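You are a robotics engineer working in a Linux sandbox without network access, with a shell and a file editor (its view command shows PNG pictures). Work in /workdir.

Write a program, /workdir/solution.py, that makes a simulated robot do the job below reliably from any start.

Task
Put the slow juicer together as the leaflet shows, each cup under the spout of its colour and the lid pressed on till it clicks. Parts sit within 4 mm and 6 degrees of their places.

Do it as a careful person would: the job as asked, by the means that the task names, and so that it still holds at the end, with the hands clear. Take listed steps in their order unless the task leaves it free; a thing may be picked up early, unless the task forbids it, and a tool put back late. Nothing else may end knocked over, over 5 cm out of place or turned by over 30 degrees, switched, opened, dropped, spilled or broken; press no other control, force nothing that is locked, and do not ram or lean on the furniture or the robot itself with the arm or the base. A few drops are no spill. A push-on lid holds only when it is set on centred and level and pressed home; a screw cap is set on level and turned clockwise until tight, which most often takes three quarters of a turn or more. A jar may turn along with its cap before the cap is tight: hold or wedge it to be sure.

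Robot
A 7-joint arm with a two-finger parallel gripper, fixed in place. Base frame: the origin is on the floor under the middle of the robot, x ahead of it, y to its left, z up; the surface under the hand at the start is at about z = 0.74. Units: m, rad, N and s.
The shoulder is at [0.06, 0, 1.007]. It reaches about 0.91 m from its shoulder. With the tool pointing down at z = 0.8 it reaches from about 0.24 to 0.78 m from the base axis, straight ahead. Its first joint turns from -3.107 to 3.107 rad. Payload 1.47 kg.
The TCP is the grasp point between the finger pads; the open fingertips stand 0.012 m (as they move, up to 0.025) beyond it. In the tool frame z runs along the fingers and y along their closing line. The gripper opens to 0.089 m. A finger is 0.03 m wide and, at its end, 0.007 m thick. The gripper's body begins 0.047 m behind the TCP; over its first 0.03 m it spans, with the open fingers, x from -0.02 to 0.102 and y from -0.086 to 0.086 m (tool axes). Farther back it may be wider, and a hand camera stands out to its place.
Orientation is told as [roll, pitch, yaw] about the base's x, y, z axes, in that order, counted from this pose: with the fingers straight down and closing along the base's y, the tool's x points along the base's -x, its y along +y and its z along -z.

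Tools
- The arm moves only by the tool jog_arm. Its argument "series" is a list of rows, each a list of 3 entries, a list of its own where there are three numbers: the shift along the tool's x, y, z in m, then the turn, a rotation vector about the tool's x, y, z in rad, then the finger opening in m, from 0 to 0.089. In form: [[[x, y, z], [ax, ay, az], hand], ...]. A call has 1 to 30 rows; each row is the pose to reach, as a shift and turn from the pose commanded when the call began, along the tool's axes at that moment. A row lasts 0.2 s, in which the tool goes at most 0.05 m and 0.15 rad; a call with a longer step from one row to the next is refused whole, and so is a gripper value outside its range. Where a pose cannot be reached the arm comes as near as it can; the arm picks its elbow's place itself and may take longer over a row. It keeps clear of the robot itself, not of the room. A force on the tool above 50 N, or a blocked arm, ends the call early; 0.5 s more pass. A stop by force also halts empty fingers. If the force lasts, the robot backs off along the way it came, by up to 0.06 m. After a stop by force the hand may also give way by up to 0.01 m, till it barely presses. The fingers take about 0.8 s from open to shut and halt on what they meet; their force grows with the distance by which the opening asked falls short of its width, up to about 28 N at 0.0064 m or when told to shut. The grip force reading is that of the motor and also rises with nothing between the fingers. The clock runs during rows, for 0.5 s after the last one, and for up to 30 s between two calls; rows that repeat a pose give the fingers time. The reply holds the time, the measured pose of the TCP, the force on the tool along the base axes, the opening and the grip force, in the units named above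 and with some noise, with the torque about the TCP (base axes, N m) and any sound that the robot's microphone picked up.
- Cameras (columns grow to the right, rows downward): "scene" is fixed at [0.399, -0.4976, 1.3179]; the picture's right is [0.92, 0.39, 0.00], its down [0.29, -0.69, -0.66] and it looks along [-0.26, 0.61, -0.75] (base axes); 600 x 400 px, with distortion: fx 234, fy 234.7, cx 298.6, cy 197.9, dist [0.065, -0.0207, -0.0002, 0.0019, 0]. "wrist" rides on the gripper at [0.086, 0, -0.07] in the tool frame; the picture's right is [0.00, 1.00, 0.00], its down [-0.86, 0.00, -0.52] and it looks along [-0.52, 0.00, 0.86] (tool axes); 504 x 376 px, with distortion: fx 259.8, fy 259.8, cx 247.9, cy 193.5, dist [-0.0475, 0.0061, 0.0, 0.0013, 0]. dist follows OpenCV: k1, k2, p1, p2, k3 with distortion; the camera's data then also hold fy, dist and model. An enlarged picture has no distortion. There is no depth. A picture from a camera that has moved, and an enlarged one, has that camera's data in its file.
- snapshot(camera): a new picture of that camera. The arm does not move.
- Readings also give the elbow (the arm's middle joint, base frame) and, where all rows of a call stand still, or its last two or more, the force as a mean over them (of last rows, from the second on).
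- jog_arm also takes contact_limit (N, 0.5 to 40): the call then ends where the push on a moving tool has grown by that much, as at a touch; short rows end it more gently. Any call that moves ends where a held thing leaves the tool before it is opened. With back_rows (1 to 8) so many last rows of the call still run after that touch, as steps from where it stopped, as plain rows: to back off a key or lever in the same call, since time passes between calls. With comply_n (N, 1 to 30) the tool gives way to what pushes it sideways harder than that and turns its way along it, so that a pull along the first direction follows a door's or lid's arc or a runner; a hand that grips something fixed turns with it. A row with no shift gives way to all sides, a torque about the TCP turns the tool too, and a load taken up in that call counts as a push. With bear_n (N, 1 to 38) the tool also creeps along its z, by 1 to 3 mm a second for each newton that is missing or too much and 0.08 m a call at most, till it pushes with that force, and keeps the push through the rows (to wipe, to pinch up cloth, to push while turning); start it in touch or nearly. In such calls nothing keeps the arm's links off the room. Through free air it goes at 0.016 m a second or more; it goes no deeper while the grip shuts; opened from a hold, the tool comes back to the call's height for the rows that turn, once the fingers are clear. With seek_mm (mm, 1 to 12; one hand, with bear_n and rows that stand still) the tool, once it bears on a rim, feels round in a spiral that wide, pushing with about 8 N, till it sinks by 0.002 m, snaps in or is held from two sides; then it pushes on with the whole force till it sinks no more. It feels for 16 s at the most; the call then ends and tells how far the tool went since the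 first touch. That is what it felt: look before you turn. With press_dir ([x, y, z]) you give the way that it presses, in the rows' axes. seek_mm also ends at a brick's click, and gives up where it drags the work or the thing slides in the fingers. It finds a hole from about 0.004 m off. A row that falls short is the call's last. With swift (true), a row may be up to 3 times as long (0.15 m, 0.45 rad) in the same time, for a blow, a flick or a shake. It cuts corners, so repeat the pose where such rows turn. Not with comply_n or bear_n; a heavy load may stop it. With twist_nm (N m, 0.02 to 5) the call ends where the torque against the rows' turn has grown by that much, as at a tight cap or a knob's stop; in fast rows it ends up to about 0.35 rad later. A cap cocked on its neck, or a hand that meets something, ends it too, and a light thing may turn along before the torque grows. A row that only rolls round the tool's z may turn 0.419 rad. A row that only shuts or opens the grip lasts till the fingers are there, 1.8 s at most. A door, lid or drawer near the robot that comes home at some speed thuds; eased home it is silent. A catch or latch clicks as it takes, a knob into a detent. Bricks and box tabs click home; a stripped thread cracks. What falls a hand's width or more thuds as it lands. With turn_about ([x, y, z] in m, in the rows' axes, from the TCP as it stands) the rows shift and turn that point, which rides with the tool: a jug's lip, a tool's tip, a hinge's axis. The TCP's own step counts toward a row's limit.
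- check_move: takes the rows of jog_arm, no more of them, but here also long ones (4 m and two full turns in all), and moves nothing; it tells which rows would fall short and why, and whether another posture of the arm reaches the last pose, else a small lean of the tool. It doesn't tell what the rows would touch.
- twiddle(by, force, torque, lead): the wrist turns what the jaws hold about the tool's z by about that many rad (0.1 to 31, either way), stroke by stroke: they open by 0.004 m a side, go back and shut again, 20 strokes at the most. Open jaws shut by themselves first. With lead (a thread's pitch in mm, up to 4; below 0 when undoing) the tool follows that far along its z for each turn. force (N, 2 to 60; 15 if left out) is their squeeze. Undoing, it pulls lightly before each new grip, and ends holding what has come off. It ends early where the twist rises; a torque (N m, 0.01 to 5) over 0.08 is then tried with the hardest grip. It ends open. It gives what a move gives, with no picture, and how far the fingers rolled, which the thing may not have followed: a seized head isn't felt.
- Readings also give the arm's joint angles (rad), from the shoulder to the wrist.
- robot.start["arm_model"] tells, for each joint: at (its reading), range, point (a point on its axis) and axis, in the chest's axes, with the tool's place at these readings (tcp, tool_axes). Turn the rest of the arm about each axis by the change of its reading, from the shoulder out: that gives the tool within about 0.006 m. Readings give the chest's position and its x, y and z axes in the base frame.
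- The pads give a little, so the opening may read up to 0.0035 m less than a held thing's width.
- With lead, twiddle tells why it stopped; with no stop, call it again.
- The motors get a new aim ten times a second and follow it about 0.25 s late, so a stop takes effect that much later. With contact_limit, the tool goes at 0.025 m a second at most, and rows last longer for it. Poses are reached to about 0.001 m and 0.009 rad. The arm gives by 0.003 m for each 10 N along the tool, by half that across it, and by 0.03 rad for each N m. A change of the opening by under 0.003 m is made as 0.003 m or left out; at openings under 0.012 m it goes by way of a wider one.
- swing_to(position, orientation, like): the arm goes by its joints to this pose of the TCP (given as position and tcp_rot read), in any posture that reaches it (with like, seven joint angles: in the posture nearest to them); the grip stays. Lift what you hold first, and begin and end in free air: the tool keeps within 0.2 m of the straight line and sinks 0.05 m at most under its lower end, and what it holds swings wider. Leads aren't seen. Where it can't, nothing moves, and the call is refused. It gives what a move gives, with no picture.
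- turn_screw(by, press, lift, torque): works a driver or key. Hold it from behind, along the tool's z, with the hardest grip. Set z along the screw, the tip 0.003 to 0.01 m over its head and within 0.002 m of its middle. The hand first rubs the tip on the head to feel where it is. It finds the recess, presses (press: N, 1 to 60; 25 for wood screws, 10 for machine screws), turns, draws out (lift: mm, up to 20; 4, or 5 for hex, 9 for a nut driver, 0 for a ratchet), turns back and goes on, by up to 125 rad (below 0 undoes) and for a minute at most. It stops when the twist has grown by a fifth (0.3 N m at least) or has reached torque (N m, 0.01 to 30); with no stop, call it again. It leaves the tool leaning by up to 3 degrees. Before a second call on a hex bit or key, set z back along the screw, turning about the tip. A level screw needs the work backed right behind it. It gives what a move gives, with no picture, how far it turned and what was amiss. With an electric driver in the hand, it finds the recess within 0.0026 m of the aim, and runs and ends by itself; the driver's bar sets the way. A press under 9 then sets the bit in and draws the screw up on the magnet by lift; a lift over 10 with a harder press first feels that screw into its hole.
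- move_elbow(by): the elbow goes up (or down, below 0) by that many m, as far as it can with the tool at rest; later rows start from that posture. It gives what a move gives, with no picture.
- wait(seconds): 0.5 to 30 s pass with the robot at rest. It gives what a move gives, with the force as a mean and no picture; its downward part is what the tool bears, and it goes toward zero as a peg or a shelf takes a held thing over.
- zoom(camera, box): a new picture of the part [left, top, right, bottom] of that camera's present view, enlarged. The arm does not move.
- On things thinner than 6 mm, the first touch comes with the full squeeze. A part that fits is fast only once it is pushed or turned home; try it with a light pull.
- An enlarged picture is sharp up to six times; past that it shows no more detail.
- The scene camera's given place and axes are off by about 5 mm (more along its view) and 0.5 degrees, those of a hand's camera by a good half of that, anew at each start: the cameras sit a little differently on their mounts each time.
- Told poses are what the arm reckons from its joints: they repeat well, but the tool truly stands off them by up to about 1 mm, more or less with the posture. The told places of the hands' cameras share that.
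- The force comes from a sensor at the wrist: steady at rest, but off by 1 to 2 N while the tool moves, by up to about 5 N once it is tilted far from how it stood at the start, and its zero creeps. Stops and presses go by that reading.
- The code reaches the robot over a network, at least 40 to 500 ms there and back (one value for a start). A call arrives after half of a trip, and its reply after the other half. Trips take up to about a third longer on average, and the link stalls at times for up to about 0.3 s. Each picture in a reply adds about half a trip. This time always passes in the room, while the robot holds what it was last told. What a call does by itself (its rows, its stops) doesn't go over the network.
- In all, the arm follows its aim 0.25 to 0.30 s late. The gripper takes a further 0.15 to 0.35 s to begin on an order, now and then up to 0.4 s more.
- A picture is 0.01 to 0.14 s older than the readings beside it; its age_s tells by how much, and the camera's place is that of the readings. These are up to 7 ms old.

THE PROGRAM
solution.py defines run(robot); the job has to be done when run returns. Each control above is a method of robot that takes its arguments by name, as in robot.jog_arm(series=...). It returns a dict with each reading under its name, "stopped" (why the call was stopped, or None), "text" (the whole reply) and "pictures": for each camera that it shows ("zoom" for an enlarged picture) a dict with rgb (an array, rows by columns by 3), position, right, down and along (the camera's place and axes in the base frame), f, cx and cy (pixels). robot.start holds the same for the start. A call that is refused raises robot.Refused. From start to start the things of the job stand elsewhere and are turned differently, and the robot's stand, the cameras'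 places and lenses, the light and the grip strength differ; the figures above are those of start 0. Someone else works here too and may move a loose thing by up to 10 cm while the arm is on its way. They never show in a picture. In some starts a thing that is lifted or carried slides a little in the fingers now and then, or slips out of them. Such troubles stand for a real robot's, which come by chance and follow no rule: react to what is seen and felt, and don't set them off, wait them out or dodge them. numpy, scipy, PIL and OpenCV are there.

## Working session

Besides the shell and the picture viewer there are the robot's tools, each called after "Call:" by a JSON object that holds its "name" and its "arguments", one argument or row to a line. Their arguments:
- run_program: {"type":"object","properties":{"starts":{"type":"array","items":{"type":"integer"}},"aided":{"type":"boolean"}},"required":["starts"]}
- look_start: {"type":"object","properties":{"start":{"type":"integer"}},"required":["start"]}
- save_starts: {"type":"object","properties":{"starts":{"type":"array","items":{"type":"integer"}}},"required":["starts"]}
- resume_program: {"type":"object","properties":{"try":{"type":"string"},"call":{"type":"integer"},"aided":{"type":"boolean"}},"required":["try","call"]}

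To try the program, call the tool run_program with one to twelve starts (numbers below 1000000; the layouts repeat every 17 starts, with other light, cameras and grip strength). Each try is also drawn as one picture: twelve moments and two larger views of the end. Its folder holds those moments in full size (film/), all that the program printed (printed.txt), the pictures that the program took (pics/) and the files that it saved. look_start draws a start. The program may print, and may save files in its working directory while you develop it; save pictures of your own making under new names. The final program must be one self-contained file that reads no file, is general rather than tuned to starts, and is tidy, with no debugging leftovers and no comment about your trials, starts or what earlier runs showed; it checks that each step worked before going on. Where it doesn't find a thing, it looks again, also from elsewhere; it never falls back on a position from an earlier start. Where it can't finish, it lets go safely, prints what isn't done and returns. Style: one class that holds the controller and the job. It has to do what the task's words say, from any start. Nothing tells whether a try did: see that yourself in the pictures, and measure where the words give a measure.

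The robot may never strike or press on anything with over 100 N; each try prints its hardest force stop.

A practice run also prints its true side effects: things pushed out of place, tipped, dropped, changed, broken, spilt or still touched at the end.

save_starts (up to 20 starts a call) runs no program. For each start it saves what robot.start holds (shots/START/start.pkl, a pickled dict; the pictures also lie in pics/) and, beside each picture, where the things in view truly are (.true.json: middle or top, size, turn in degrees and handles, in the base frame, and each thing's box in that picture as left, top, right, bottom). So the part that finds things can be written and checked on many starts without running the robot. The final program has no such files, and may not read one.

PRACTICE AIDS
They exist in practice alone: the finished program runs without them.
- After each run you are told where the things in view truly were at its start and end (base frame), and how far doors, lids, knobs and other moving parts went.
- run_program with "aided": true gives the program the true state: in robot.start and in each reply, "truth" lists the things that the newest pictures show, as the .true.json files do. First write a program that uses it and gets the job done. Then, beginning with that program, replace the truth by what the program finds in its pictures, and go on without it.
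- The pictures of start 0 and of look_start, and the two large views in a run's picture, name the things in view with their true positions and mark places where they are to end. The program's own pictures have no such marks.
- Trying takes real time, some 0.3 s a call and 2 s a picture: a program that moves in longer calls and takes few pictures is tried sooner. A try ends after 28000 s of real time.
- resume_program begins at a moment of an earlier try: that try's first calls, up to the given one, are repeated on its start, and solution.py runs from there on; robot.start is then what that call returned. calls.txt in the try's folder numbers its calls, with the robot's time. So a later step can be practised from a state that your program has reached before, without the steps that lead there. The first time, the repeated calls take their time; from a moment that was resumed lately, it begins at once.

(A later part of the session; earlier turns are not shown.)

```bash
cd /workdir; ls; ls dev runs; cat dev/base.py; cat dev/geo.py; cat dev/ba.py
```

```text
dev
pics
runs
shots
solution.py
start0
dev:
a.png
b.png
ba.py
base.py
cal0.npy
cal0.py
cal1.npy
cen.pkl
geo.py
gr.py
m_scene0.png
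m_scene1.png
m_wrist0.png
m_wrist1.png
mont.py
ov.py
rz.py
short.sh
truths.txt

runs:
002_start1
003_start1
004_start16
005_start10
006_start0
007_start0
008_start0
009_start0
010_start0
011_start0
012_start0
013_start0
import numpy as np, cv2, pickle
from scipy.spatial.transform import Rotation as Rot
R0=np.diag([-1.,1.,-1.])
def rz(a): return Rot.from_euler('z',a).as_matrix()
def ry(a): return Rot.from_euler('y',a).as_matrix()
def wrap(a): return (a+np.pi)%(2*np.pi)-np.pi
def orient(yaw,tilt=0.): return rz(yaw)@R0@ry(tilt)   # tilt>0: fingers point toward the camera side
CAMP=np.array([0.086,0,-0.07]); CAMA=np.array([-0.5177,0,0.8555])
def proj(pic,P):
    q=np.atleast_2d(P)-pic['position']
    x=q@pic['right']/(q@pic['along']); y=q@pic['down']/(q@pic['along'])
    if 'dist' in pic:
        k1,k2,p1,p2,k3=pic['dist']; r2=x*x+y*y; k=1+k1*r2+k2*r2**2+k3*r2**3
        x,y=x*k+2*p1*x*y+p2*(r2+2*x*x), y*k+p1*(r2+2*y*y)+2*p2*x*y
    return np.stack([pic['cx']+pic['f']*x,pic['cy']+pic.get('fy',pic['f'])*y],-1)
class Kin:
    def __init__(s,start):
        m=start['arm_model']; C=np.array(start['chest axes']).T; o=np.array(start['chest position'])
        s.at=np.array(m['at']); s.rng=np.array(m['range'])
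        s.pt=np.array(m['point'])@C.T+o; s.ax=np.array(m['axis'])@C.T; s.ax/=np.linalg.norm(s.ax,axis=1)[:,None]
        s.p0=C@m['tcp']+o; s.R0=C@np.array(m['tool_axes']).T; s.sh=s.pt[0]
    def fk(s,q):
        n=len(q); R=np.tile(np.eye(3),(n,1,1)); t=np.zeros((n,3)); A=[];P=[]
        for i in range(7):
            A.append(R@s.ax[i]); P.append(R@s.pt[i]+t)
            Ri=Rot.from_rotvec((q[:,i]-s.at[i])[:,None]*s.ax[i]).as_matrix()
            R=R@Ri; t=P[-1]-R@s.pt[i]
        p=R@s.p0+t; A=np.stack(A,1);P=np.stack(P,1)
        J=np.concatenate([np.cross(A,p[:,None]-P),A],2).transpose(0,2,1)
        return p,R@s.R0,J
    def ik(s,p,R):
        p=np.atleast_2d(p); R=R.reshape(-1,3,3); n=len(p)
        az=np.arctan2(p[:,1]-s.sh[1],p[:,0]-s.sh[0]); yaw=np.arctan2(-R[:,0,1],R[:,1,1])
        q=np.tile([0,0.4,0,1.3,0,1.4,0.],(n,1)); q[:,0]=az; q[:,6]=wrap(az-yaw-np.pi)
        for it in range(30):
            pp,RR,J=s.fk(q); J[:,:,2]=0
            e=np.concatenate([p-pp,0.3*Rot.from_matrix(R@RR.transpose(0,2,1)).as_rotvec()],1); J[:,3:]*=0.3
            dq=np.linalg.solve(J.transpose(0,2,1)@J+4e-4*np.eye(7),(J.transpose(0,2,1)@e[...,None]))[...,0]
            q=q+np.clip(dq,-0.3,0.3); q[:,3]=np.maximum(q[:,3],0.42)
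        q[:,6]=wrap(q[:,6])
        return q,np.linalg.norm(e,axis=1)
class B:
    def __init__(s,robot):
        s.r=robot; s.take(robot.start); s.g=min(robot.start['finger_gap'],0.089)
        s.k=Kin(robot.start) if 'arm_model' in robot.start else None
        s.sh=np.array([0.06,0,1.007])
    def take(s,r):
        s.last=r; s.p=np.array(r['position']); s.R=Rot.from_euler('xyz',r['tcp_rot']).as_matrix()@R0; s.q=np.array(r['joint angles'])
    def az(s,p): return np.arctan2(p[1]-s.sh[1],p[0]-s.sh[0])
    def log(s,w):
        l=s.last
        extra=[x for x in l['text'].split('\n') if x.split(':')[0] not in ('time','position','tcp_rot','wrist_force','wrist_torque','finger_gap','grip_force','joint angles','elbow','chest position','chest axes',"joints allow a turn about the tool's z of")]
        print(w,'t',l['time'],l['position'],l['tcp_rot'],'F',l['wrist_force'],'T',l['wrist_torque'],'gap',l['finger_gap'],l['grip_force'],'q',np.round(s.q,2).tolist(),l['stopped'] or '',extra or '')
    def swing(s,p,R):
        q,e=s.k.ik(np.array(p),R); print('ik',q.round(2),e)
        s.take(s.r.swing_to(position=[float(x) for x in p],orientation=[float(x) for x in Rot.from_matrix(R@R0).as_euler('xyz')],like=[float(x) for x in q[0]])); s.log('swing')
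    def jog(s,poses,**kw):
        rows=[[(s.R.T@(p-s.p)).tolist(),Rot.from_matrix(s.R.T@R).as_rotvec().tolist(),float(s.g)] for p,R in poses]
        s.take(s.r.jog_arm(series=rows,**kw)); s.log('jog'); return s.last
    def go(s,p=None,R=None,g=None,step=0.04,hold=0,**kw):
        p=s.p.copy() if p is None else np.array(p,float); R=s.R if R is None else R
        if g is not None: s.g=g
        y0=np.arctan2(-s.R[0,1],s.R[1,1]); y1=np.arctan2(-R[0,1],R[1,1])
        dy=wrap(y1-y0); j7=s.q[6]+(s.az(p)-s.az(s.p))-dy
        if j7>np.pi: dy+=2*np.pi
        if j7<-np.pi: dy-=2*np.pi
        w=Rot.from_matrix((rz(dy)@s.R).T@R).as_rotvec()
        n=int(max(1,np.ceil(np.linalg.norm(p-s.p)/step),np.ceil(np.hypot(dy,np.linalg.norm(w))/0.125)))
        poses=[(s.p+(p-s.p)*i/n,rz(dy*i/n)@s.R@Rot.from_rotvec(w*i/n).as_matrix()) for i in range(1,n+1)]
        poses+=[poses[-1]]*hold
        m=int(np.ceil(len(poses)/24))
        for c in np.array_split(np.arange(len(poses)),m):
            s.jog([poses[i] for i in c],**kw)
            if s.last['stopped']: break
        return s.last
    def grip(s,g,n=2):
        s.g=g; return s.jog([(s.p,s.R)]*n)
    def save(s,name,pic):
        pic=dict(pic); pic['tcp']=s.p; pic['R']=s.R; pic['q']=s.q; pic['gap']=s.last['finger_gap']
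        cv2.imwrite(name+'.png',pic['rgb'][:,:,::-1]); pickle.dump(pic,open(name+'.pkl','wb'))
    def zoom_at(s,P,rad,cam='wrist'):
        if cam=='wrist':
            pic=dict(position=s.p+s.R@CAMP,right=s.R@[0,1,0],down=s.R@[-0.8555,0,-0.5177],along=s.R@CAMA,f=259.8,cx=247.9,cy=193.5,dist=[-0.0475,0.0061,0,0.0013,0]); H,W=376,504
        else: pic=s.r.start['pictures']['scene']; H,W=400,600
        u=proj(pic,P)[0]; d=(P-pic['position'])@pic['along']; h=pic['f']*rad/d; w=h*W/H
        box=[max(0,u[0]-w),max(0,u[1]-h),min(W,u[0]+w),min(H,u[1]+h)]
        r=s.r.zoom(camera=cam,box=[float(x) for x in box]); s.truth={t['name']:t for t in r.get('truth',[])}
        return r['pictures']['zoom']
import numpy as np, cv2, pickle, glob, json, sys
from scipy.spatial.transform import Rotation as Rot
from scipy.ndimage import map_coordinates
from scipy.optimize import least_squares
def load(pat): return [pickle.load(open(f,'rb')) for f in sorted(glob.glob(pat))]
def camera(pic,cal):
    C=np.array([pic['right'],pic['down'],pic['along']]).T
    u,_,vt=np.linalg.svd(C); C=u@vt
    return pic['position']+C@cal[:3], C@Rot.from_rotvec(cal[3:6]).as_matrix()
def proj(pic,cal,P):
    o,C=camera(pic,cal); q=(P-o)@C
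    return np.stack([pic['cx']+pic['f']*q[...,0]/q[...,2],pic['cy']+pic['f']*q[...,1]/q[...,2]],-1)
def grads(pic,sig=1.0):
    if 'g' not in pic:
        im=cv2.GaussianBlur(np.sqrt(pic['rgb'].astype(np.float32)+4),(0,0),sig)
        pic['g']=(cv2.Sobel(im,-1,1,0)/8,cv2.Sobel(im,-1,0,1)/8)
    return pic['g']
def samp(im,uv):
    sh=uv.shape[:-1]; u=uv.reshape(-1,2).astype(np.float32); n=len(u); m=-n%1000
    u=np.vstack([u,np.zeros((m,2),np.float32)]).reshape(-1,1000,2)
    return cv2.remap(im,u,None,cv2.INTER_LINEAR).reshape(n+m,-1)[:n].reshape(*sh,-1)
def circle(c,r,z,th): return np.stack([c[0]+r*np.cos(th),c[1]+r*np.sin(th),z+0*th],-1)
def resp(pic,uv,nrm):
    gx,gy=grads(pic); a=samp(gx,uv); b=samp(gy,uv)
    gn=np.linalg.norm(a*nrm[...,:1]+b*nrm[...,1:],axis=-1); gt=np.linalg.norm(-a*nrm[...,1:]+b*nrm[...,:1],axis=-1)
    return np.maximum(gn-gt,0)
def circ_uv(pic,cal,c,r,z,th):
    uv=proj(pic,cal,circle(c,r,z,th)); t=proj(pic,cal,circle(c,r,z,th+1e-3))-uv
    n=np.stack([t[...,1],-t[...,0]],-1); n/=np.linalg.norm(n,axis=-1,keepdims=True); return uv,n
TH=np.linspace(0,2*np.pi,120,endpoint=False)
def rzmap(pics,cal,c,rs,zs):
    out=np.zeros((len(zs),len(rs)))
    for p in pics:
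        for i,z in enumerate(zs):
            uv,n=circ_uv(p,cal,c,rs[:,None],z,TH[None,:]+0*rs[:,None])
            g=resp(p,uv,n); out[i]+=(g/(g+0.08)).mean(1)
    return out/len(pics)
TR={'juicer_motor_base':(0.498,0.16,0.74),'juice_cup':(0.378,0.033,0.74),'pulp_cup':(0.379,0.38,0.745),'juicing_bowl':(0.496,0.44,0.745),'wiper_cage':(0.404,0.566,0.745),'strainer_basket':(0.505,-0.072,0.745),'auger':(0.391,-0.147,0.745),'pusher':(0.37,-0.261,0.745),'feed_chute_lid':(0.493,-0.232,0.745)}
PICS={n:load(f'/workdir/runs/006_start0/{n}?.pkl') for n in TR}
from geo import *
cal=np.load('cal0.npy')
# r, z, part(0 all, 1 near half, -1 far half), fixed z
M={'juice_cup':[(28,95,1),(25.5,95,1)],'pulp_cup':[(28,95,1),(25.5,95,1)],'strainer_basket':[(46,82,1),(41.5,82,1)],'wiper_cage':[(51.5,68,1),(49,68,1),(48,8,0),(52,8,0)],
'juicing_bowl':[(57,58,1),(53.5,57.5,0),(7,3.5,0),(53.5,4.5,0)],'auger':[(8.5,91,1),(11,89,0),(27.5,56.5,0)],'pusher':[(21.5,88,1),(25.5,84,0)],
'feed_chute_lid':[(25,124.5,0),(21,124,0),(61.5,16.5,0),(54.5,57,0),(55.5,16.5,0)],'juicer_motor_base':[(58.5,141.5,0),(61.5,142,0)]}
names=list(M)
x0=list(cal)
idx={}
for n in names:
    idx[n]=len(x0); x0+=[TR[n][0],TR[n][1]]
    for r,z,f in M[n]: x0+=[r/1e3,z/1e3]
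x0=np.array(x0); x=x0.copy()
for it,w in enumerate([3,3,2.5,2.5,2,2]):
    obs=[]
    for n in names:
        i=idx[n]
        for p in PICS[n]:
            for k in range(len(M[n])):
                uv,nn=circ_uv(p,x[:6],x[i:i+2],x[i+2+2*k],x[i+3+2*k]+TR[n][2],TH)
                s=np.linspace(-w,w,25); g=resp(p,uv[:,None]+nn[:,None]*s[None,:,None],nn[:,None]+0*s[None,:,None])
                j=g.argmax(1); ok=(j>0)&(j<24)&(g.max(1)>0.05)
                obs.append((n,p,k,TH[ok],(uv+nn*s[j][:,None])[ok],nn[ok]))
    def f(x):
        out=[]
        for n,p,k,th,u,nn in obs:
            i=idx[n]; out.append(((proj(p,x[:6],circle(x[i:i+2],x[i+2+2*k],x[i+3+2*k]+TR[n][2],th))-u)*nn).sum(1)/0.7)
        for n in names:
            i=idx[n]
            for k,(r,z,fx) in enumerate(M[n]): out.append([(x[i+3+2*k]-z/1e3)/(0.00003 if fx else 0.002)])
        return np.concatenate(out)
    r=least_squares(f,x,loss='soft_l1',x_scale=1e-3,max_nfev=6); x=r.x; print(it,np.median(abs(r.fun)),x[:6].round(4))
for n in names:
    i=idx[n]; print(n,((x[i:i+2]-x0[i:i+2])*1e3).round(1),(x[i+2:i+2+2*len(M[n])].reshape(-1,2)*1e3).round(1).tolist())
np.save('cal1.npy',x[:6]); pickle.dump({n:x[idx[n]:idx[n]+2] for n in names},open('cen.pkl','wb'))
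```

```bash
cd /workdir; cat dev/truths.txt | head -250
```

```text
0 [0.4125, 0.2099, 1.0496] [0.0, 0.0, 0.0] [ 0.399  -0.4976  1.3179] [-0.0001, 0.0, 1.0069]
     juicer motor base [0.498, 0.16, 0.823] [0.276, 0.136, 0.166] -90.0 0 0.74
     juice cup [0.378, 0.033, 0.787] [0.058, 0.058, 0.095] 112.0 0 0.74
     pulp cup [0.379, 0.38, 0.792] [0.058, 0.058, 0.095] -90.0 0 0.745
     juicing bowl [0.496, 0.44, 0.774] [0.192, 0.116, 0.058] -90.0 0 0.745
     wiper cage [0.404, 0.566, 0.779] [0.106, 0.106, 0.068] -90.0 0 0.745
     strainer basket [0.505, -0.072, 0.786] [0.094, 0.094, 0.082] -90.0 0 0.745
     auger [0.391, -0.147, 0.79] [0.062, 0.062, 0.091] -90.0 0 0.745
     pusher [0.37, -0.261, 0.789] [0.052, 0.052, 0.088] -24.0 0 0.745
     feed chute lid [0.493, -0.232, 0.807] [0.125, 0.125, 0.125] -90.0 0 0.745
     grey drying tray [0.453, 0.48, 0.746] [0.3, 0.23, 0.013] -90.0 0 0.74
     slow juicer leaflet [0.797, 0.231, 0.873] [0.42, 0.193, 0.265] -93.0 0 0.74
1 [0.3903, 0.097, 1.1] [-0.003, 0.0, 0.0] [0.0518 0.6498 1.3182] [0.0, 0.0001, 1.007]
     juicer motor base [0.345, 0.43, 0.823] [0.276, 0.136, 0.166] -45.0 0 0.74
     juice cup [0.318, 0.237, 0.787] [0.058, 0.058, 0.095] -21.0 0 0.74
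     pulp cup [0.157, 0.417, 0.787] [0.058, 0.058, 0.095] 36.0 0 0.74
     juicing bowl [0.146, 0.626, 0.774] [0.192, 0.116, 0.058] -45.0 0 0.745
     wiper cage [-0.008, 0.651, 0.779] [0.106, 0.106, 0.068] -45.0 0 0.745
     strainer basket [0.536, 0.274, 0.786] [0.094, 0.094, 0.082] -64.0 0 0.745
     auger [0.501, 0.125, 0.79] [0.062, 0.062, 0.091] -39.0 0 0.745
     pusher [0.559, 0.05, 0.789] [0.052, 0.052, 0.088] -97.0 0 0.745
     feed chute lid [0.632, 0.15, 0.807] [0.125, 0.125, 0.125] -39.0 0 0.745
     white drying tray [0.551, 0.164, 0.746] [0.3, 0.23, 0.013] -39.0 0 0.74
2 [0.4238, 0.0363, 1.0818] [0.0, 0.0, -0.002] [0.052  0.6491 1.4785] [0.0001, 0.0, 1.0069]
     juicer motor base [0.391, 0.391, 0.823] [0.276, 0.136, 0.166] -50.0 0 0.74
     juice cup [0.367, 0.214, 0.787] [0.058, 0.058, 0.095] 92.0 0 0.74
     pulp cup [0.126, 0.469, 0.792] [0.058, 0.058, 0.095] 52.0 0 0.745
     juicing bowl [0.181, 0.591, 0.774] [0.192, 0.116, 0.058] -45.0 0 0.745
     wiper cage [0.027, 0.615, 0.779] [0.106, 0.106, 0.068] -45.0 0 0.745
     strainer basket [0.559, 0.22, 0.786] [0.094, 0.094, 0.082] -42.0 0 0.745
     auger [0.538, 0.085, 0.79] [0.062, 0.062, 0.091] -42.0 0 0.745
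     pusher [0.603, 0.005, 0.789] [0.052, 0.052, 0.088] -42.0 0 0.745
     feed chute lid [0.67, 0.104, 0.807] [0.125, 0.125, 0.125] -42.0 0 0.745
     white drying tray [0.589, 0.122, 0.746] [0.3, 0.23, 0.013] -42.0 0 0.74
3 [0.3721, 0.1222, 1.1015] [0.002, 0.0, 0.002] [0.0518 0.6492 1.4784] [-0.0, -0.0001, 1.0071]
     juicer motor base [0.389, 0.385, 0.823] [0.276, 0.136, 0.166] -170.0 0 0.74
     juice cup [0.449, 0.163, 0.792] [0.058, 0.058, 0.095] -45.0 0 0.745
     pulp cup [0.141, 0.484, 0.792] [0.058, 0.058, 0.095] -134.0 0 0.745
     juicing bowl [0.181, 0.591, 0.774] [0.192, 0.116, 0.058] -45.0 0 0.745
     wiper cage [0.027, 0.615, 0.779] [0.106, 0.106, 0.068] -45.0 0 0.745
     strainer basket [0.549, 0.235, 0.786] [0.094, 0.094, 0.082] -45.0 0 0.745
     auger [0.522, 0.102, 0.79] [0.062, 0.062, 0.091] -45.0 0 0.745
     pusher [0.6, -0.002, 0.789] [0.052, 0.052, 0.088] -66.0 0 0.745
     feed chute lid [0.654, 0.114, 0.807] [0.125, 0.125, 0.125] -45.0 0 0.745
     white drying tray [0.575, 0.136, 0.746] [0.3, 0.23, 0.013] -45.0 0 0.74
4 [0.258, 0.3649, 1.104] [0.0, 0.0, 0.0] [0.3996 0.6483 1.3182] [0.0, -0.0, 1.007]
     juicer motor base [0.438, 0.391, 0.823] [0.276, 0.136, 0.166] -50.0 0 0.74
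     juice cup [0.528, 0.175, 0.792] [0.058, 0.058, 0.095] -48.0 0 0.745
     pulp cup [0.185, 0.488, 0.792] [0.058, 0.058, 0.095] 32.0 0 0.745
     juicing bowl [0.252, 0.591, 0.774] [0.192, 0.116, 0.058] -45.0 0 0.745
     wiper cage [0.098, 0.615, 0.779] [0.106, 0.106, 0.068] -45.0 0 0.745
     strainer basket [0.632, 0.242, 0.786] [0.094, 0.094, 0.082] -48.0 0 0.745
     auger [0.598, 0.11, 0.79] [0.062, 0.062, 0.091] -48.0 0 0.745
     pusher [0.436, 0.211, 0.784] [0.052, 0.052, 0.088] -139.0 0 0.74
     feed chute lid [0.73, 0.115, 0.807] [0.125, 0.125, 0.125] -48.0 0 0.745
     grey drying tray [0.193, 0.589, 0.746] [0.3, 0.23, 0.013] -45.0 0 0.74
5 [0.4445, 0.1291, 1.0347] [0.0, -0.002, 0.002] [0.2206 0.6478 1.3187] [0.0, 0.0001, 1.0069]
     juicer motor base [0.598, 0.174, 0.823] [0.276, 0.136, 0.166] -92.0 0 0.74
     juice cup [0.492, -0.033, 0.792] [0.058, 0.058, 0.095] -93.0 0 0.745
     pulp cup [0.467, 0.278, 0.787] [0.058, 0.058, 0.095] 136.0 0 0.74
     juicing bowl [0.596, 0.44, 0.774] [0.192, 0.116, 0.058] -90.0 0 0.745
     wiper cage [0.504, 0.566, 0.779] [0.106, 0.106, 0.068] -90.0 0 0.745
     strainer basket [0.613, -0.059, 0.786] [0.094, 0.094, 0.082] -93.0 0 0.745
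     auger [0.496, -0.128, 0.79] [0.062, 0.062, 0.091] -93.0 0 0.745
     pusher [0.461, -0.255, 0.789] [0.052, 0.052, 0.088] -114.0 0 0.745
     feed chute lid [0.594, -0.218, 0.807] [0.125, 0.125, 0.125] -93.0 0 0.745
     white drying tray [0.557, -0.144, 0.746] [0.3, 0.23, 0.013] -93.0 0 0.74
6 [0.4189, 0.331, 1.068] [-0.002, -0.002, -0.001] [0.3995 0.6486 1.3181] [-0.0002, 0.0, 1.0069]
     juicer motor base [0.51, 0.383, 0.823] [0.276, 0.136, 0.166] -122.0 0 0.74
     juice cup [0.567, 0.215, 0.792] [0.058, 0.058, 0.095] -47.0 0 0.745
     pulp cup [0.301, 0.416, 0.787] [0.058, 0.058, 0.095] 23.0 0 0.74
     juicing bowl [0.287, 0.626, 0.774] [0.192, 0.116, 0.058] -45.0 0 0.745
     wiper cage [0.133, 0.651, 0.779] [0.106, 0.106, 0.068] -45.0 0 0.745
     strainer basket [0.685, 0.293, 0.786] [0.094, 0.094, 0.082] 16.0 0 0.745
     auger [0.637, 0.15, 0.79] [0.062, 0.062, 0.091] -47.0 0 0.745
     pusher [0.717, 0.041, 0.789] [0.052, 0.052, 0.088] 39.0 0 0.745
     feed chute lid [0.769, 0.157, 0.807] [0.125, 0.125, 0.125] -47.0 0 0.745
     white drying tray [0.691, 0.183, 0.746] [0.3, 0.23, 0.013] -47.0 0 0.74
7 [0.1777, 0.4213, 1.1256] [0.0, 0.0, 0.0] [0.3994 0.4991 1.4774] [0.0001, 0.0001, 1.0069]
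     juicer motor base [0.356, 0.303, 0.823] [0.276, 0.136, 0.166] 113.0 0 0.74
     juice cup [0.504, 0.132, 0.792] [0.058, 0.058, 0.095] -42.0 0 0.745
     pulp cup [0.176, 0.431, 0.792] [0.058, 0.058, 0.095] -45.0 0 0.745
     juicing bowl [0.216, 0.556, 0.774] [0.192, 0.116, 0.058] -45.0 0 0.745
     wiper cage [0.062, 0.58, 0.779] [0.106, 0.106, 0.068] -45.0 0 0.745
     strainer basket [0.6, 0.21, 0.786] [0.094, 0.094, 0.082] -42.0 0 0.745
     auger [0.58, 0.075, 0.79] [0.062, 0.062, 0.091] -42.0 0 0.745
     pusher [0.655, -0.023, 0.789] [0.052, 0.052, 0.088] 3.0 0 0.745
     feed chute lid [0.711, 0.095, 0.807] [0.125, 0.125, 0.125] -42.0 0 0.745
     grey drying tray [0.158, 0.554, 0.746] [0.3, 0.23, 0.013] -45.0 0 0.74
8 [0.3648, 0.1423, 1.1043] [0.0, 0.0, 0.0] [0.4008 0.6481 1.4785] [-0.0, 0.0, 1.0069]
     juicer motor base [0.548, 0.16, 0.823] [0.276, 0.136, 0.166] -90.0 0 0.74
     juice cup [0.417, 0.031, 0.787] [0.058, 0.058, 0.095] 87.0 0 0.74
     pulp cup [0.405, 0.292, 0.787] [0.058, 0.058, 0.095] 50.0 0 0.74
     juicing bowl [0.546, 0.44, 0.774] [0.192, 0.116, 0.058] -90.0 0 0.745
     wiper cage [0.454, 0.566, 0.779] [0.106, 0.106, 0.068] -90.0 0 0.745
     strainer basket [0.553, -0.087, 0.786] [0.094, 0.094, 0.082] -173.0 0 0.745
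     auger [0.455, -0.163, 0.79] [0.062, 0.062, 0.091] -91.0 0 0.745
     pusher [0.438, -0.263, 0.789] [0.052, 0.052, 0.088] -91.0 0 0.745
     feed chute lid [0.556, -0.248, 0.807] [0.125, 0.125, 0.125] -91.0 0 0.745
9 [0.3589, 0.2924, 1.1114] [0.002, -0.002, 0.0] [0.0517 0.6494 1.3178] [-0.0, -0.0001, 1.007]
     juicer motor base [0.421, 0.453, 0.823] [0.276, 0.136, 0.166] 41.0 0 0.74
     juice cup [0.435, 0.26, 0.787] [0.058, 0.058, 0.095] -91.0 0 0.74
     pulp cup [0.211, 0.537, 0.792] [0.058, 0.058, 0.095] -45.0 0 0.745
     juicing bowl [0.252, 0.662, 0.774] [0.192, 0.116, 0.058] -45.0 0 0.745
     wiper cage [0.098, 0.686, 0.779] [0.106, 0.106, 0.068] -45.0 0 0.745
     strainer basket [0.631, 0.294, 0.786] [0.094, 0.094, 0.082] -45.0 0 0.745
     auger [0.603, 0.161, 0.79] [0.062, 0.062, 0.091] -45.0 0 0.745
     pusher [0.663, 0.078, 0.789] [0.052, 0.052, 0.088] -45.0 0 0.745
     feed chute lid [0.735, 0.172, 0.807] [0.125, 0.125, 0.125] -45.0 0 0.745
10 [0.059, 0.4777, 1.0686] [-0.002, 0.002, -0.002] [0.0502 0.6492 1.3178] [-0.0001, 0.0001, 1.0069]
     juicer motor base [0.32, 0.54, 0.823] [0.276, 0.136, 0.166] 48.0 0 0.74
     juice cup [0.339, 0.329, 0.787] [0.058, 0.058, 0.095] -157.0 0 0.74
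     pulp cup [0.086, 0.594, 0.792] [0.058, 0.058, 0.095] -115.0 0 0.745
     juicing bowl [0.157, 0.703, 0.774] [0.192, 0.116, 0.058] -49.0 0 0.745
     wiper cage [0.005, 0.738, 0.779] [0.106, 0.106, 0.068] -49.0 0 0.745
     strainer basket [0.514, 0.342, 0.786] [0.094, 0.094, 0.082] -45.0 0 0.745
     auger [0.478, 0.24, 0.79] [0.062, 0.062, 0.091] 35.0 0 0.745
     pusher [0.547, 0.125, 0.789] [0.052, 0.052, 0.088] -45.0 0 0.745
     feed chute lid [0.619, 0.22, 0.807] [0.125, 0.125, 0.125] -45.0 0 0.745
     grey drying tray [0.098, 0.705, 0.746] [0.3, 0.23, 0.013] -49.0 0 0.74
11 [0.0691, 0.495, 1.0684] [0.0, 0.0, 0.0] [0.3994 0.6484 1.4783] [-0.0001, -0.0, 1.0071]
     juicer motor base [0.336, 0.436, 0.823] [0.276, 0.136, 0.166] -47.0 0 0.74
     juice cup [0.431, 0.223, 0.792] [0.058, 0.058, 0.095] 161.0 0 0.745
     pulp cup [0.148, 0.399, 0.787] [0.058, 0.058, 0.095] 76.0 0 0.74
     juicing bowl [0.146, 0.626, 0.774] [0.192, 0.116, 0.058] -45.0 0 0.745
     wiper cage [-0.008, 0.651, 0.779] [0.106, 0.106, 0.068] -45.0 0 0.745
     strainer basket [0.511, 0.286, 0.786] [0.094, 0.094, 0.082] -47.0 0 0.745
     auger [0.478, 0.153, 0.79] [0.062, 0.062, 0.091] -47.0 0 0.745
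     pusher [0.534, 0.068, 0.789] [0.052, 0.052, 0.088] -47.0 0 0.745
     feed chute lid [0.61, 0.16, 0.807] [0.125, 0.125, 0.125] -47.0 0 0.745
     grey drying tray [0.087, 0.624, 0.746] [0.3, 0.23, 0.013] -45.0 0 0.74
12 [0.1206, 0.4017, 1.1263] [0.0, 0.0, 0.0] [0.3996 0.4985 1.4782] [-0.0001, -0.0001, 1.0071]
     juicer motor base [0.327, 0.42, 0.823] [0.276, 0.136, 0.166] -128.0 0 0.74
     juice cup [0.46, 0.223, 0.792] [0.058, 0.058, 0.095] -58.0 0 0.745
     pulp cup [0.086, 0.55, 0.792] [0.058, 0.058, 0.095] -68.0 0 0.745
     juicing bowl [0.162, 0.651, 0.774] [0.192, 0.116, 0.058] -41.0 0 0.745
     wiper cage [0.007, 0.665, 0.779] [0.106, 0.106, 0.068] -41.0 0 0.745
     strainer basket [0.548, 0.285, 0.786] [0.094, 0.094, 0.082] 31.0 0 0.745
     auger [0.517, 0.147, 0.79] [0.062, 0.062, 0.091] -58.0 0 0.745
     pusher [0.558, 0.053, 0.789] [0.052, 0.052, 0.088] -58.0 0 0.745
     feed chute lid [0.649, 0.129, 0.807] [0.125, 0.125, 0.125] -58.0 0 0.745
13 [0.1596, 0.4396, 1.134] [0.0, 0.0, 0.0] [0.2207 0.6492 1.4774] [0.0001, 0.0002, 1.0071]
     juicer motor base [0.42, 0.406, 0.823] [0.276, 0.136, 0.166] 65.0 0 0.74
     juice cup [0.476, 0.185, 0.792] [0.058, 0.058, 0.095] -138.0 0 0.745
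     pulp cup [0.159, 0.499, 0.792] [0.058, 0.058, 0.095] -52.0 0 0.745
     juicing bowl [0.214, 0.618, 0.774] [0.192, 0.116, 0.058] -52.0 0 0.745
     wiper cage [0.064, 0.661, 0.779] [0.106, 0.106, 0.068] -52.0 0 0.745
     strainer basket [0.6, 0.289, 0.786] [0.094, 0.094, 0.082] 6.0 0 0.745
     auger [0.556, 0.14, 0.79] [0.062, 0.062, 0.091] -43.0 0 0.745
     pusher [0.619, 0.059, 0.789] [0.052, 0.052, 0.088] -43.0 0 0.745
     feed chute lid [0.688, 0.156, 0.807] [0.125, 0.125, 0.125] -43.0 0 0.745
     grey drying tray [0.156, 0.623, 0.746] [0.3, 0.23, 0.013] -52.0 0 0.74
14 [0.181, 0.386, 1.053] [0.0, 0.0, 0.0] [0.2205 0.6489 1.478 ] [0.0001, 0.0001, 1.007]
     juicer motor base [0.328, 0.334, 0.823] [0.276, 0.136, 0.166] 129.0 0 0.74
     juice cup [0.465, 0.18, 0.792] [0.058, 0.058, 0.095] -123.0 0 0.745
     pulp cup [0.103, 0.489, 0.792] [0.058, 0.058, 0.095] -90.0 0 0.745
     juicing bowl [0.18, 0.587, 0.774] [0.192, 0.116, 0.058] -47.0 0 0.745
     wiper cage [0.026, 0.616, 0.779] [0.106, 0.106, 0.068] -47.0 0 0.745
     strainer basket [0.558, 0.237, 0.786] [0.094, 0.094, 0.082] -43.0 0 0.745
     auger [0.534, 0.103, 0.79] [0.062, 0.062, 0.091] -43.0 0 0.745
     pusher [0.597, 0.022, 0.789] [0.052, 0.052, 0.088] -43.0 0 0.745
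     feed chute lid [0.666, 0.119, 0.807] [0.125, 0.125, 0.125] -43.0 0 0.745
     grey drying tray [0.121, 0.587, 0.746] [0.3, 0.23, 0.013] -47.0 0 0.74
15 [0.2588, 0.4634, 1.0933] [0.0, 0.0, 0.0] [0.3991 0.6492 1.4775] [-0.0002, -0.0, 1.007]
     juicer motor base [0.302, 0.523, 0.823] [0.276, 0.136, 0.166] -120.0 0 0.74
     juice cup [0.422, 0.317, 0.792] [0.058, 0.058, 0.095] -56.0 0 0.745
     pulp cup [0.105, 0.572, 0.792] [0.058, 0.058, 0.095] -45.0 0 0.745
     juicing bowl [0.146, 0.697, 0.774] [0.192, 0.116, 0.058] -45.0 0 0.745
     wiper cage [-0.008, 0.721, 0.779] [0.106, 0.106, 0.068] -45.0 0 0.745
     strainer basket [0.542, 0.361, 0.786] [0.094, 0.094, 0.082] -142.0 0 0.745
     auger [0.481, 0.243, 0.79] [0.062, 0.062, 0.091] -56.0 0 0.745
     pusher [0.5, 0.164, 0.789] [0.052, 0.052, 0.088] -167.0 0 0.745
     feed chute lid [0.613, 0.228, 0.807] [0.125, 0.125, 0.125] -56.0 0 0.745
16 [0.4226, -0.0898, 1.0714] [0.002, 0.0, 0.0] [ 0.4008 -0.4975  1.319 ] [0.0003, -0.0, 1.007]
     juicer motor base [0.698, 0.103, 0.823] [0.276, 0.136, 0.166] -172.0 0 0.74
     juice cup [0.621, -0.064, 0.792] [0.058, 0.058, 0.095] -55.0 0 0.745
     pulp cup [0.555, 0.249, 0.787] [0.058, 0.058, 0.095] 29.0 0 0.74
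     juicing bowl [0.717, 0.389, 0.774] [0.192, 0.116, 0.058] -90.0 0 0.745
     wiper cage [0.625, 0.515, 0.779] [0.106, 0.106, 0.068] -90.0 0 0.745
     strainer basket [0.724, -0.086, 0.786] [0.094, 0.094, 0.082] -93.0 0 0.745
     auger [0.606, -0.155, 0.79] [0.062, 0.062, 0.091] -93.0 0 0.745
     pusher [0.585, -0.255, 0.789] [0.052, 0.052, 0.088] -93.0 0 0.745
     feed chute lid [0.704, -0.245, 0.807] [0.125, 0.125, 0.125] -93.0 0 0.745
     white drying tray [0.668, -0.171, 0.746] [0.3, 0.23, 0.013] -93.0 0 0.74
```

View /workdir/start0/pics/000_scene.png

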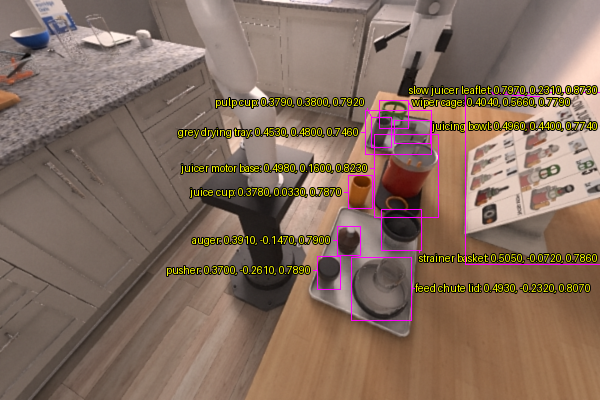

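View /workdir/start0/pics/000_wrist.png

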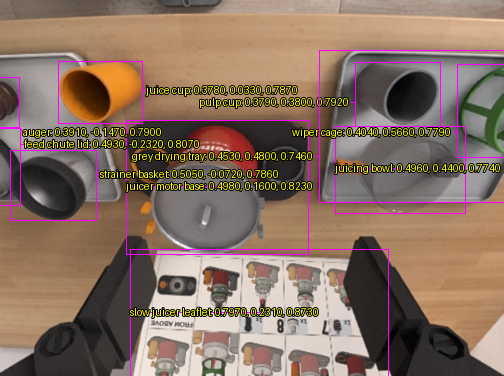

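```bash
cd /workdir; ls runs/008_start0 | head -150 | tr '\n' ' '; echo; ls runs/006_start0 | tr '\n' ' '; cat dev/mont.py; cat dev/short.sh; cat dev/ov.py
```

```text
auger_after.pkl auger_after.png auger_down.pkl auger_down.png auger_grip.pkl auger_grip.png auger_hover.pkl auger_hover.png auger_hovz.pkl auger_hovz.png auger_lift.pkl auger_lift.png auger_pre.pkl auger_pre.png auger_scene.pkl auger_scene.png calls.txt feed_chute_lid_after.pkl feed_chute_lid_after.png feed_chute_lid_down.pkl feed_chute_lid_down.png feed_chute_lid_grip.pkl feed_chute_lid_grip.png feed_chute_lid_hover.pkl feed_chute_lid_hover.png feed_chute_lid_hovz.pkl feed_chute_lid_hovz.png feed_chute_lid_lift.pkl feed_chute_lid_lift.png feed_chute_lid_pre.pkl feed_chute_lid_pre.png feed_chute_lid_scene.pkl feed_chute_lid_scene.png film film.png juice_cup_after.pkl juice_cup_after.png juice_cup_down.pkl juice_cup_down.png juice_cup_grip.pkl juice_cup_grip.png juice_cup_hover.pkl juice_cup_hover.png juice_cup_hovz.pkl juice_cup_hovz.png juice_cup_lift.pkl juice_cup_lift.png juice_cup_pre.pkl juice_cup_pre.png juice_cup_scene.pkl juice_cup_scene.png juicing_bowl_after.pkl juicing_bowl_after.png juicing_bowl_down.pkl juicing_bowl_down.png juicing_bowl_grip.pkl juicing_bowl_grip.png juicing_bowl_hover.pkl juicing_bowl_hover.png juicing_bowl_hovz.pkl juicing_bowl_hovz.png juicing_bowl_lift.pkl juicing_bowl_lift.png juicing_bowl_pre.pkl juicing_bowl_pre.png juicing_bowl_scene.pkl juicing_bowl_scene.png pics printed.txt pulp_cup_after.pkl pulp_cup_after.png pulp_cup_down.pkl pulp_cup_down.png pulp_cup_grip.pkl pulp_cup_grip.png pulp_cup_hover.pkl pulp_cup_hover.png pulp_cup_hovz.pkl pulp_cup_hovz.png pulp_cup_lift.pkl pulp_cup_lift.png pulp_cup_pre.pkl pulp_cup_pre.png pulp_cup_scene.pkl pulp_cup_scene.png pusher_after.pkl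 pusher_after.png pusher_down.pkl pusher_down.png pusher_grip.pkl pusher_grip.png pusher_hover.pkl pusher_hover.png pusher_hovz.pkl pusher_hovz.png pusher_lift.pkl pusher_lift.png pusher_pre.pkl pusher_pre.png pusher_scene.pkl pusher_scene.png solution.py strainer_basket_after.pkl strainer_basket_after.png strainer_basket_down.pkl strainer_basket_down.png strainer_basket_grip.pkl strainer_basket_grip.png strainer_basket_hover.pkl strainer_basket_hover.png strainer_basket_hovz.pkl strainer_basket_hovz.png strainer_basket_lift.pkl strainer_basket_lift.png strainer_basket_pre.pkl strainer_basket_pre.png strainer_basket_scene.pkl strainer_basket_scene.png wiper_cage_after.pkl wiper_cage_after.png wiper_cage_down.pkl wiper_cage_down.png wiper_cage_grip.pkl wiper_cage_grip.png wiper_cage_hover.pkl wiper_cage_hover.png wiper_cage_hovz.pkl wiper_cage_hovz.png wiper_cage_lift.pkl wiper_cage_lift.png wiper_cage_pre.pkl wiper_cage_pre.png wiper_cage_scene.pkl wiper_cage_scene.png 
auger0.pkl auger0.png auger1.pkl auger1.png auger2.pkl auger2.png auger3.pkl auger3.png auger4.pkl auger4.png auger5.pkl auger5.png calls.txt feed_chute_lid0.pkl feed_chute_lid0.png feed_chute_lid1.pkl feed_chute_lid1.png feed_chute_lid2.pkl feed_chute_lid2.png feed_chute_lid4.pkl feed_chute_lid4.png feed_chute_lid5.pkl feed_chute_lid5.png film film.png juice_cup0.pkl juice_cup0.png juice_cup1.pkl juice_cup1.png juice_cup2.pkl juice_cup2.png juice_cup3.pkl juice_cup3.png juice_cup4.pkl juice_cup4.png juice_cup5.pkl juice_cup5.png juicer_motor_base0.pkl juicer_motor_base0.png juicer_motor_base1.pkl juicer_motor_base1.png juicer_motor_base3.pkl juicer_motor_base3.png juicer_motor_base4.pkl juicer_motor_base4.png juicer_motor_base5.pkl juicer_motor_base5.png juicing_bowl0.pkl juicing_bowl0.png juicing_bowl1.pkl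 juicing_bowl1.png juicing_bowl2.pkl juicing_bowl2.png juicing_bowl4.pkl juicing_bowl4.png juicing_bowl5.pkl juicing_bowl5.png pics printed.txt pulp_cup0.pkl pulp_cup0.png pulp_cup1.pkl pulp_cup1.png pulp_cup3.pkl pulp_cup3.png pulp_cup4.pkl pulp_cup4.png pulp_cup5.pkl pulp_cup5.png pusher0.pkl pusher0.png pusher1.pkl pusher1.png pusher2.pkl pusher2.png pusher3.pkl pusher3.png pusher4.pkl pusher4.png pusher5.pkl pusher5.png solution.py strainer_basket0.pkl strainer_basket0.png strainer_basket1.pkl strainer_basket1.png strainer_basket2.pkl strainer_basket2.png strainer_basket3.pkl strainer_basket3.png strainer_basket4.pkl strainer_basket4.png strainer_basket5.pkl strainer_basket5.png wiper_cage0.pkl wiper_cage0.png wiper_cage3.pkl wiper_cage3.png wiper_cage4.pkl wiper_cage4.png wiper_cage5.pkl wiper_cage5.png import pickle, numpy as np, cv2, json
for cam in ['scene','wrist']:
    ims=[]
    for s in range(17):
        d=pickle.load(open(f'shots/{s}/start.pkl','rb'))
        im=d['pictures'][cam]['rgb'][:,:,::-1].copy()
        cv2.putText(im,str(s),(5,25),0,0.8,(0,255,255),2)
        ims.append(im)
    ims.append(np.zeros_like(ims[0]))
    for k in range(2):
        sub=ims[9*k:9*k+9]
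        cv2.imwrite(f'dev/m_{cam}{k}.png',np.vstack([np.hstack(sub[i*3:i*3+3]) for i in range(3)]))
for s in range(17):
    d=pickle.load(open(f'shots/{s}/start.pkl','rb'))
    th={}
    for cam in ['scene','wrist']:
        for t in json.load(open(f'shots/{s}/pics/000_{cam}.true.json'))['things']:
            th[t['name']]=t
    print(s,d['position'],d['tcp_rot'],d['pictures']['scene']['position'], d['chest position'])
    for n,t in th.items(): print('    ',n,t['centre'],t['size'],t['yaw'],t['tilt'],t['foot_top_z'][0])
sed -e 's/ q \[[^]]*\]//' -e "s/'size'[^]]*\], //g" -e 's/stopped in row \([0-9]*\): the force on the tool changed.*/STOP \1/' "$1" | cut -c1-${2:-230}
from geo import *
cal=np.load('cal1.npy'); cen=pickle.load(open('cen.pkl','rb'))
def bird(p,c,z,hx,hy,res):
    X,Y=np.meshgrid(np.arange(hx[0],hx[1],res),np.arange(hy[0],hy[1],res),indexing='ij')
    P=np.stack([c[0]+X,c[1]+Y,z+0*X],-1); uv=proj(p,cal,P).astype(np.float32)
    im=cv2.remap(p['rgb'][:,:,::-1],uv,None,cv2.INTER_CUBIC)
    im=np.uint8(np.clip(im*1.3,0,255))
    for k in range(-15,16):
        i=int((k*0.01-hx[0])/res); j=int((k*0.01-hy[0])/res)
        if 0<=i<im.shape[0]: im[i,::4]=(255,255,0) if k else (0,0,255)
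        if 0<=j<im.shape[1]: im[::4,j]=(255,255,0) if k%5 else (0,0,255)
    return im
n='juicer_motor_base'
rows=[np.hstack([bird(p,cen[n],0.74+z,(-0.04,0.04),(-0.14,-0.05),0.0003) for p in PICS[n]]) for z in (0.016,0.158)]
rows+=[np.hstack([bird(p,cen[n],0.74+z,(-0.04,0.04),(0.05,0.14),0.0003)[:,:300] for p in PICS[n]]) for z in (0.016,0.158)]
w=min(r.shape[1] for r in rows)
cv2.imwrite('a.png',np.vstack([r[:,:w] for r in rows]))
n='juicing_bowl'
rows=[np.hstack([bird(p,cen[n],0.745+z,(-0.03,0.03),(-0.11,-0.05),0.0002)[:,:300] for p in PICS[n]]) for z in (0.022,)]
rows+=[np.hstack([bird(p,cen[n],0.745+z,(-0.03,0.03),(0.05,0.11),0.0002)[:,:300] for p in PICS[n]]) for z in (0.028,)]
cv2.imwrite('b.png',np.vstack([r[:,:w] for r in rows]))
```

```bash
cd /workdir; cat > dev/m2.py <<'E'
import sys,cv2,numpy as np
out=sys.argv[1]; cols=int(sys.argv[2]); sc=float(sys.argv[3]); fs=sys.argv[4:]
ims=[]
for f in fs:
    im=cv2.imread(f)
    if im is None: print('missing',f); continue
    im=cv2.resize(im,(int(504*sc),int(376*sc)),interpolation=cv2.INTER_AREA)
    cv2.putText(im,f.split('/')[-1][:-4],(3,12),cv2.FONT_HERSHEY_SIMPLEX,0.4,(0,255,255),1); ims.append(im)
while len(ims)%cols: ims.append(np.zeros_like(ims[0]))
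cv2.imwrite(out,np.vstack([np.hstack(ims[i:i+cols]) for i in range(0,len(ims),cols)]))
E
python dev/m2.py dev/a.png 4 0.85 runs/008_start0/*_lift.png runs/008_start0/*_hover.png
```

```text
(no output)
```

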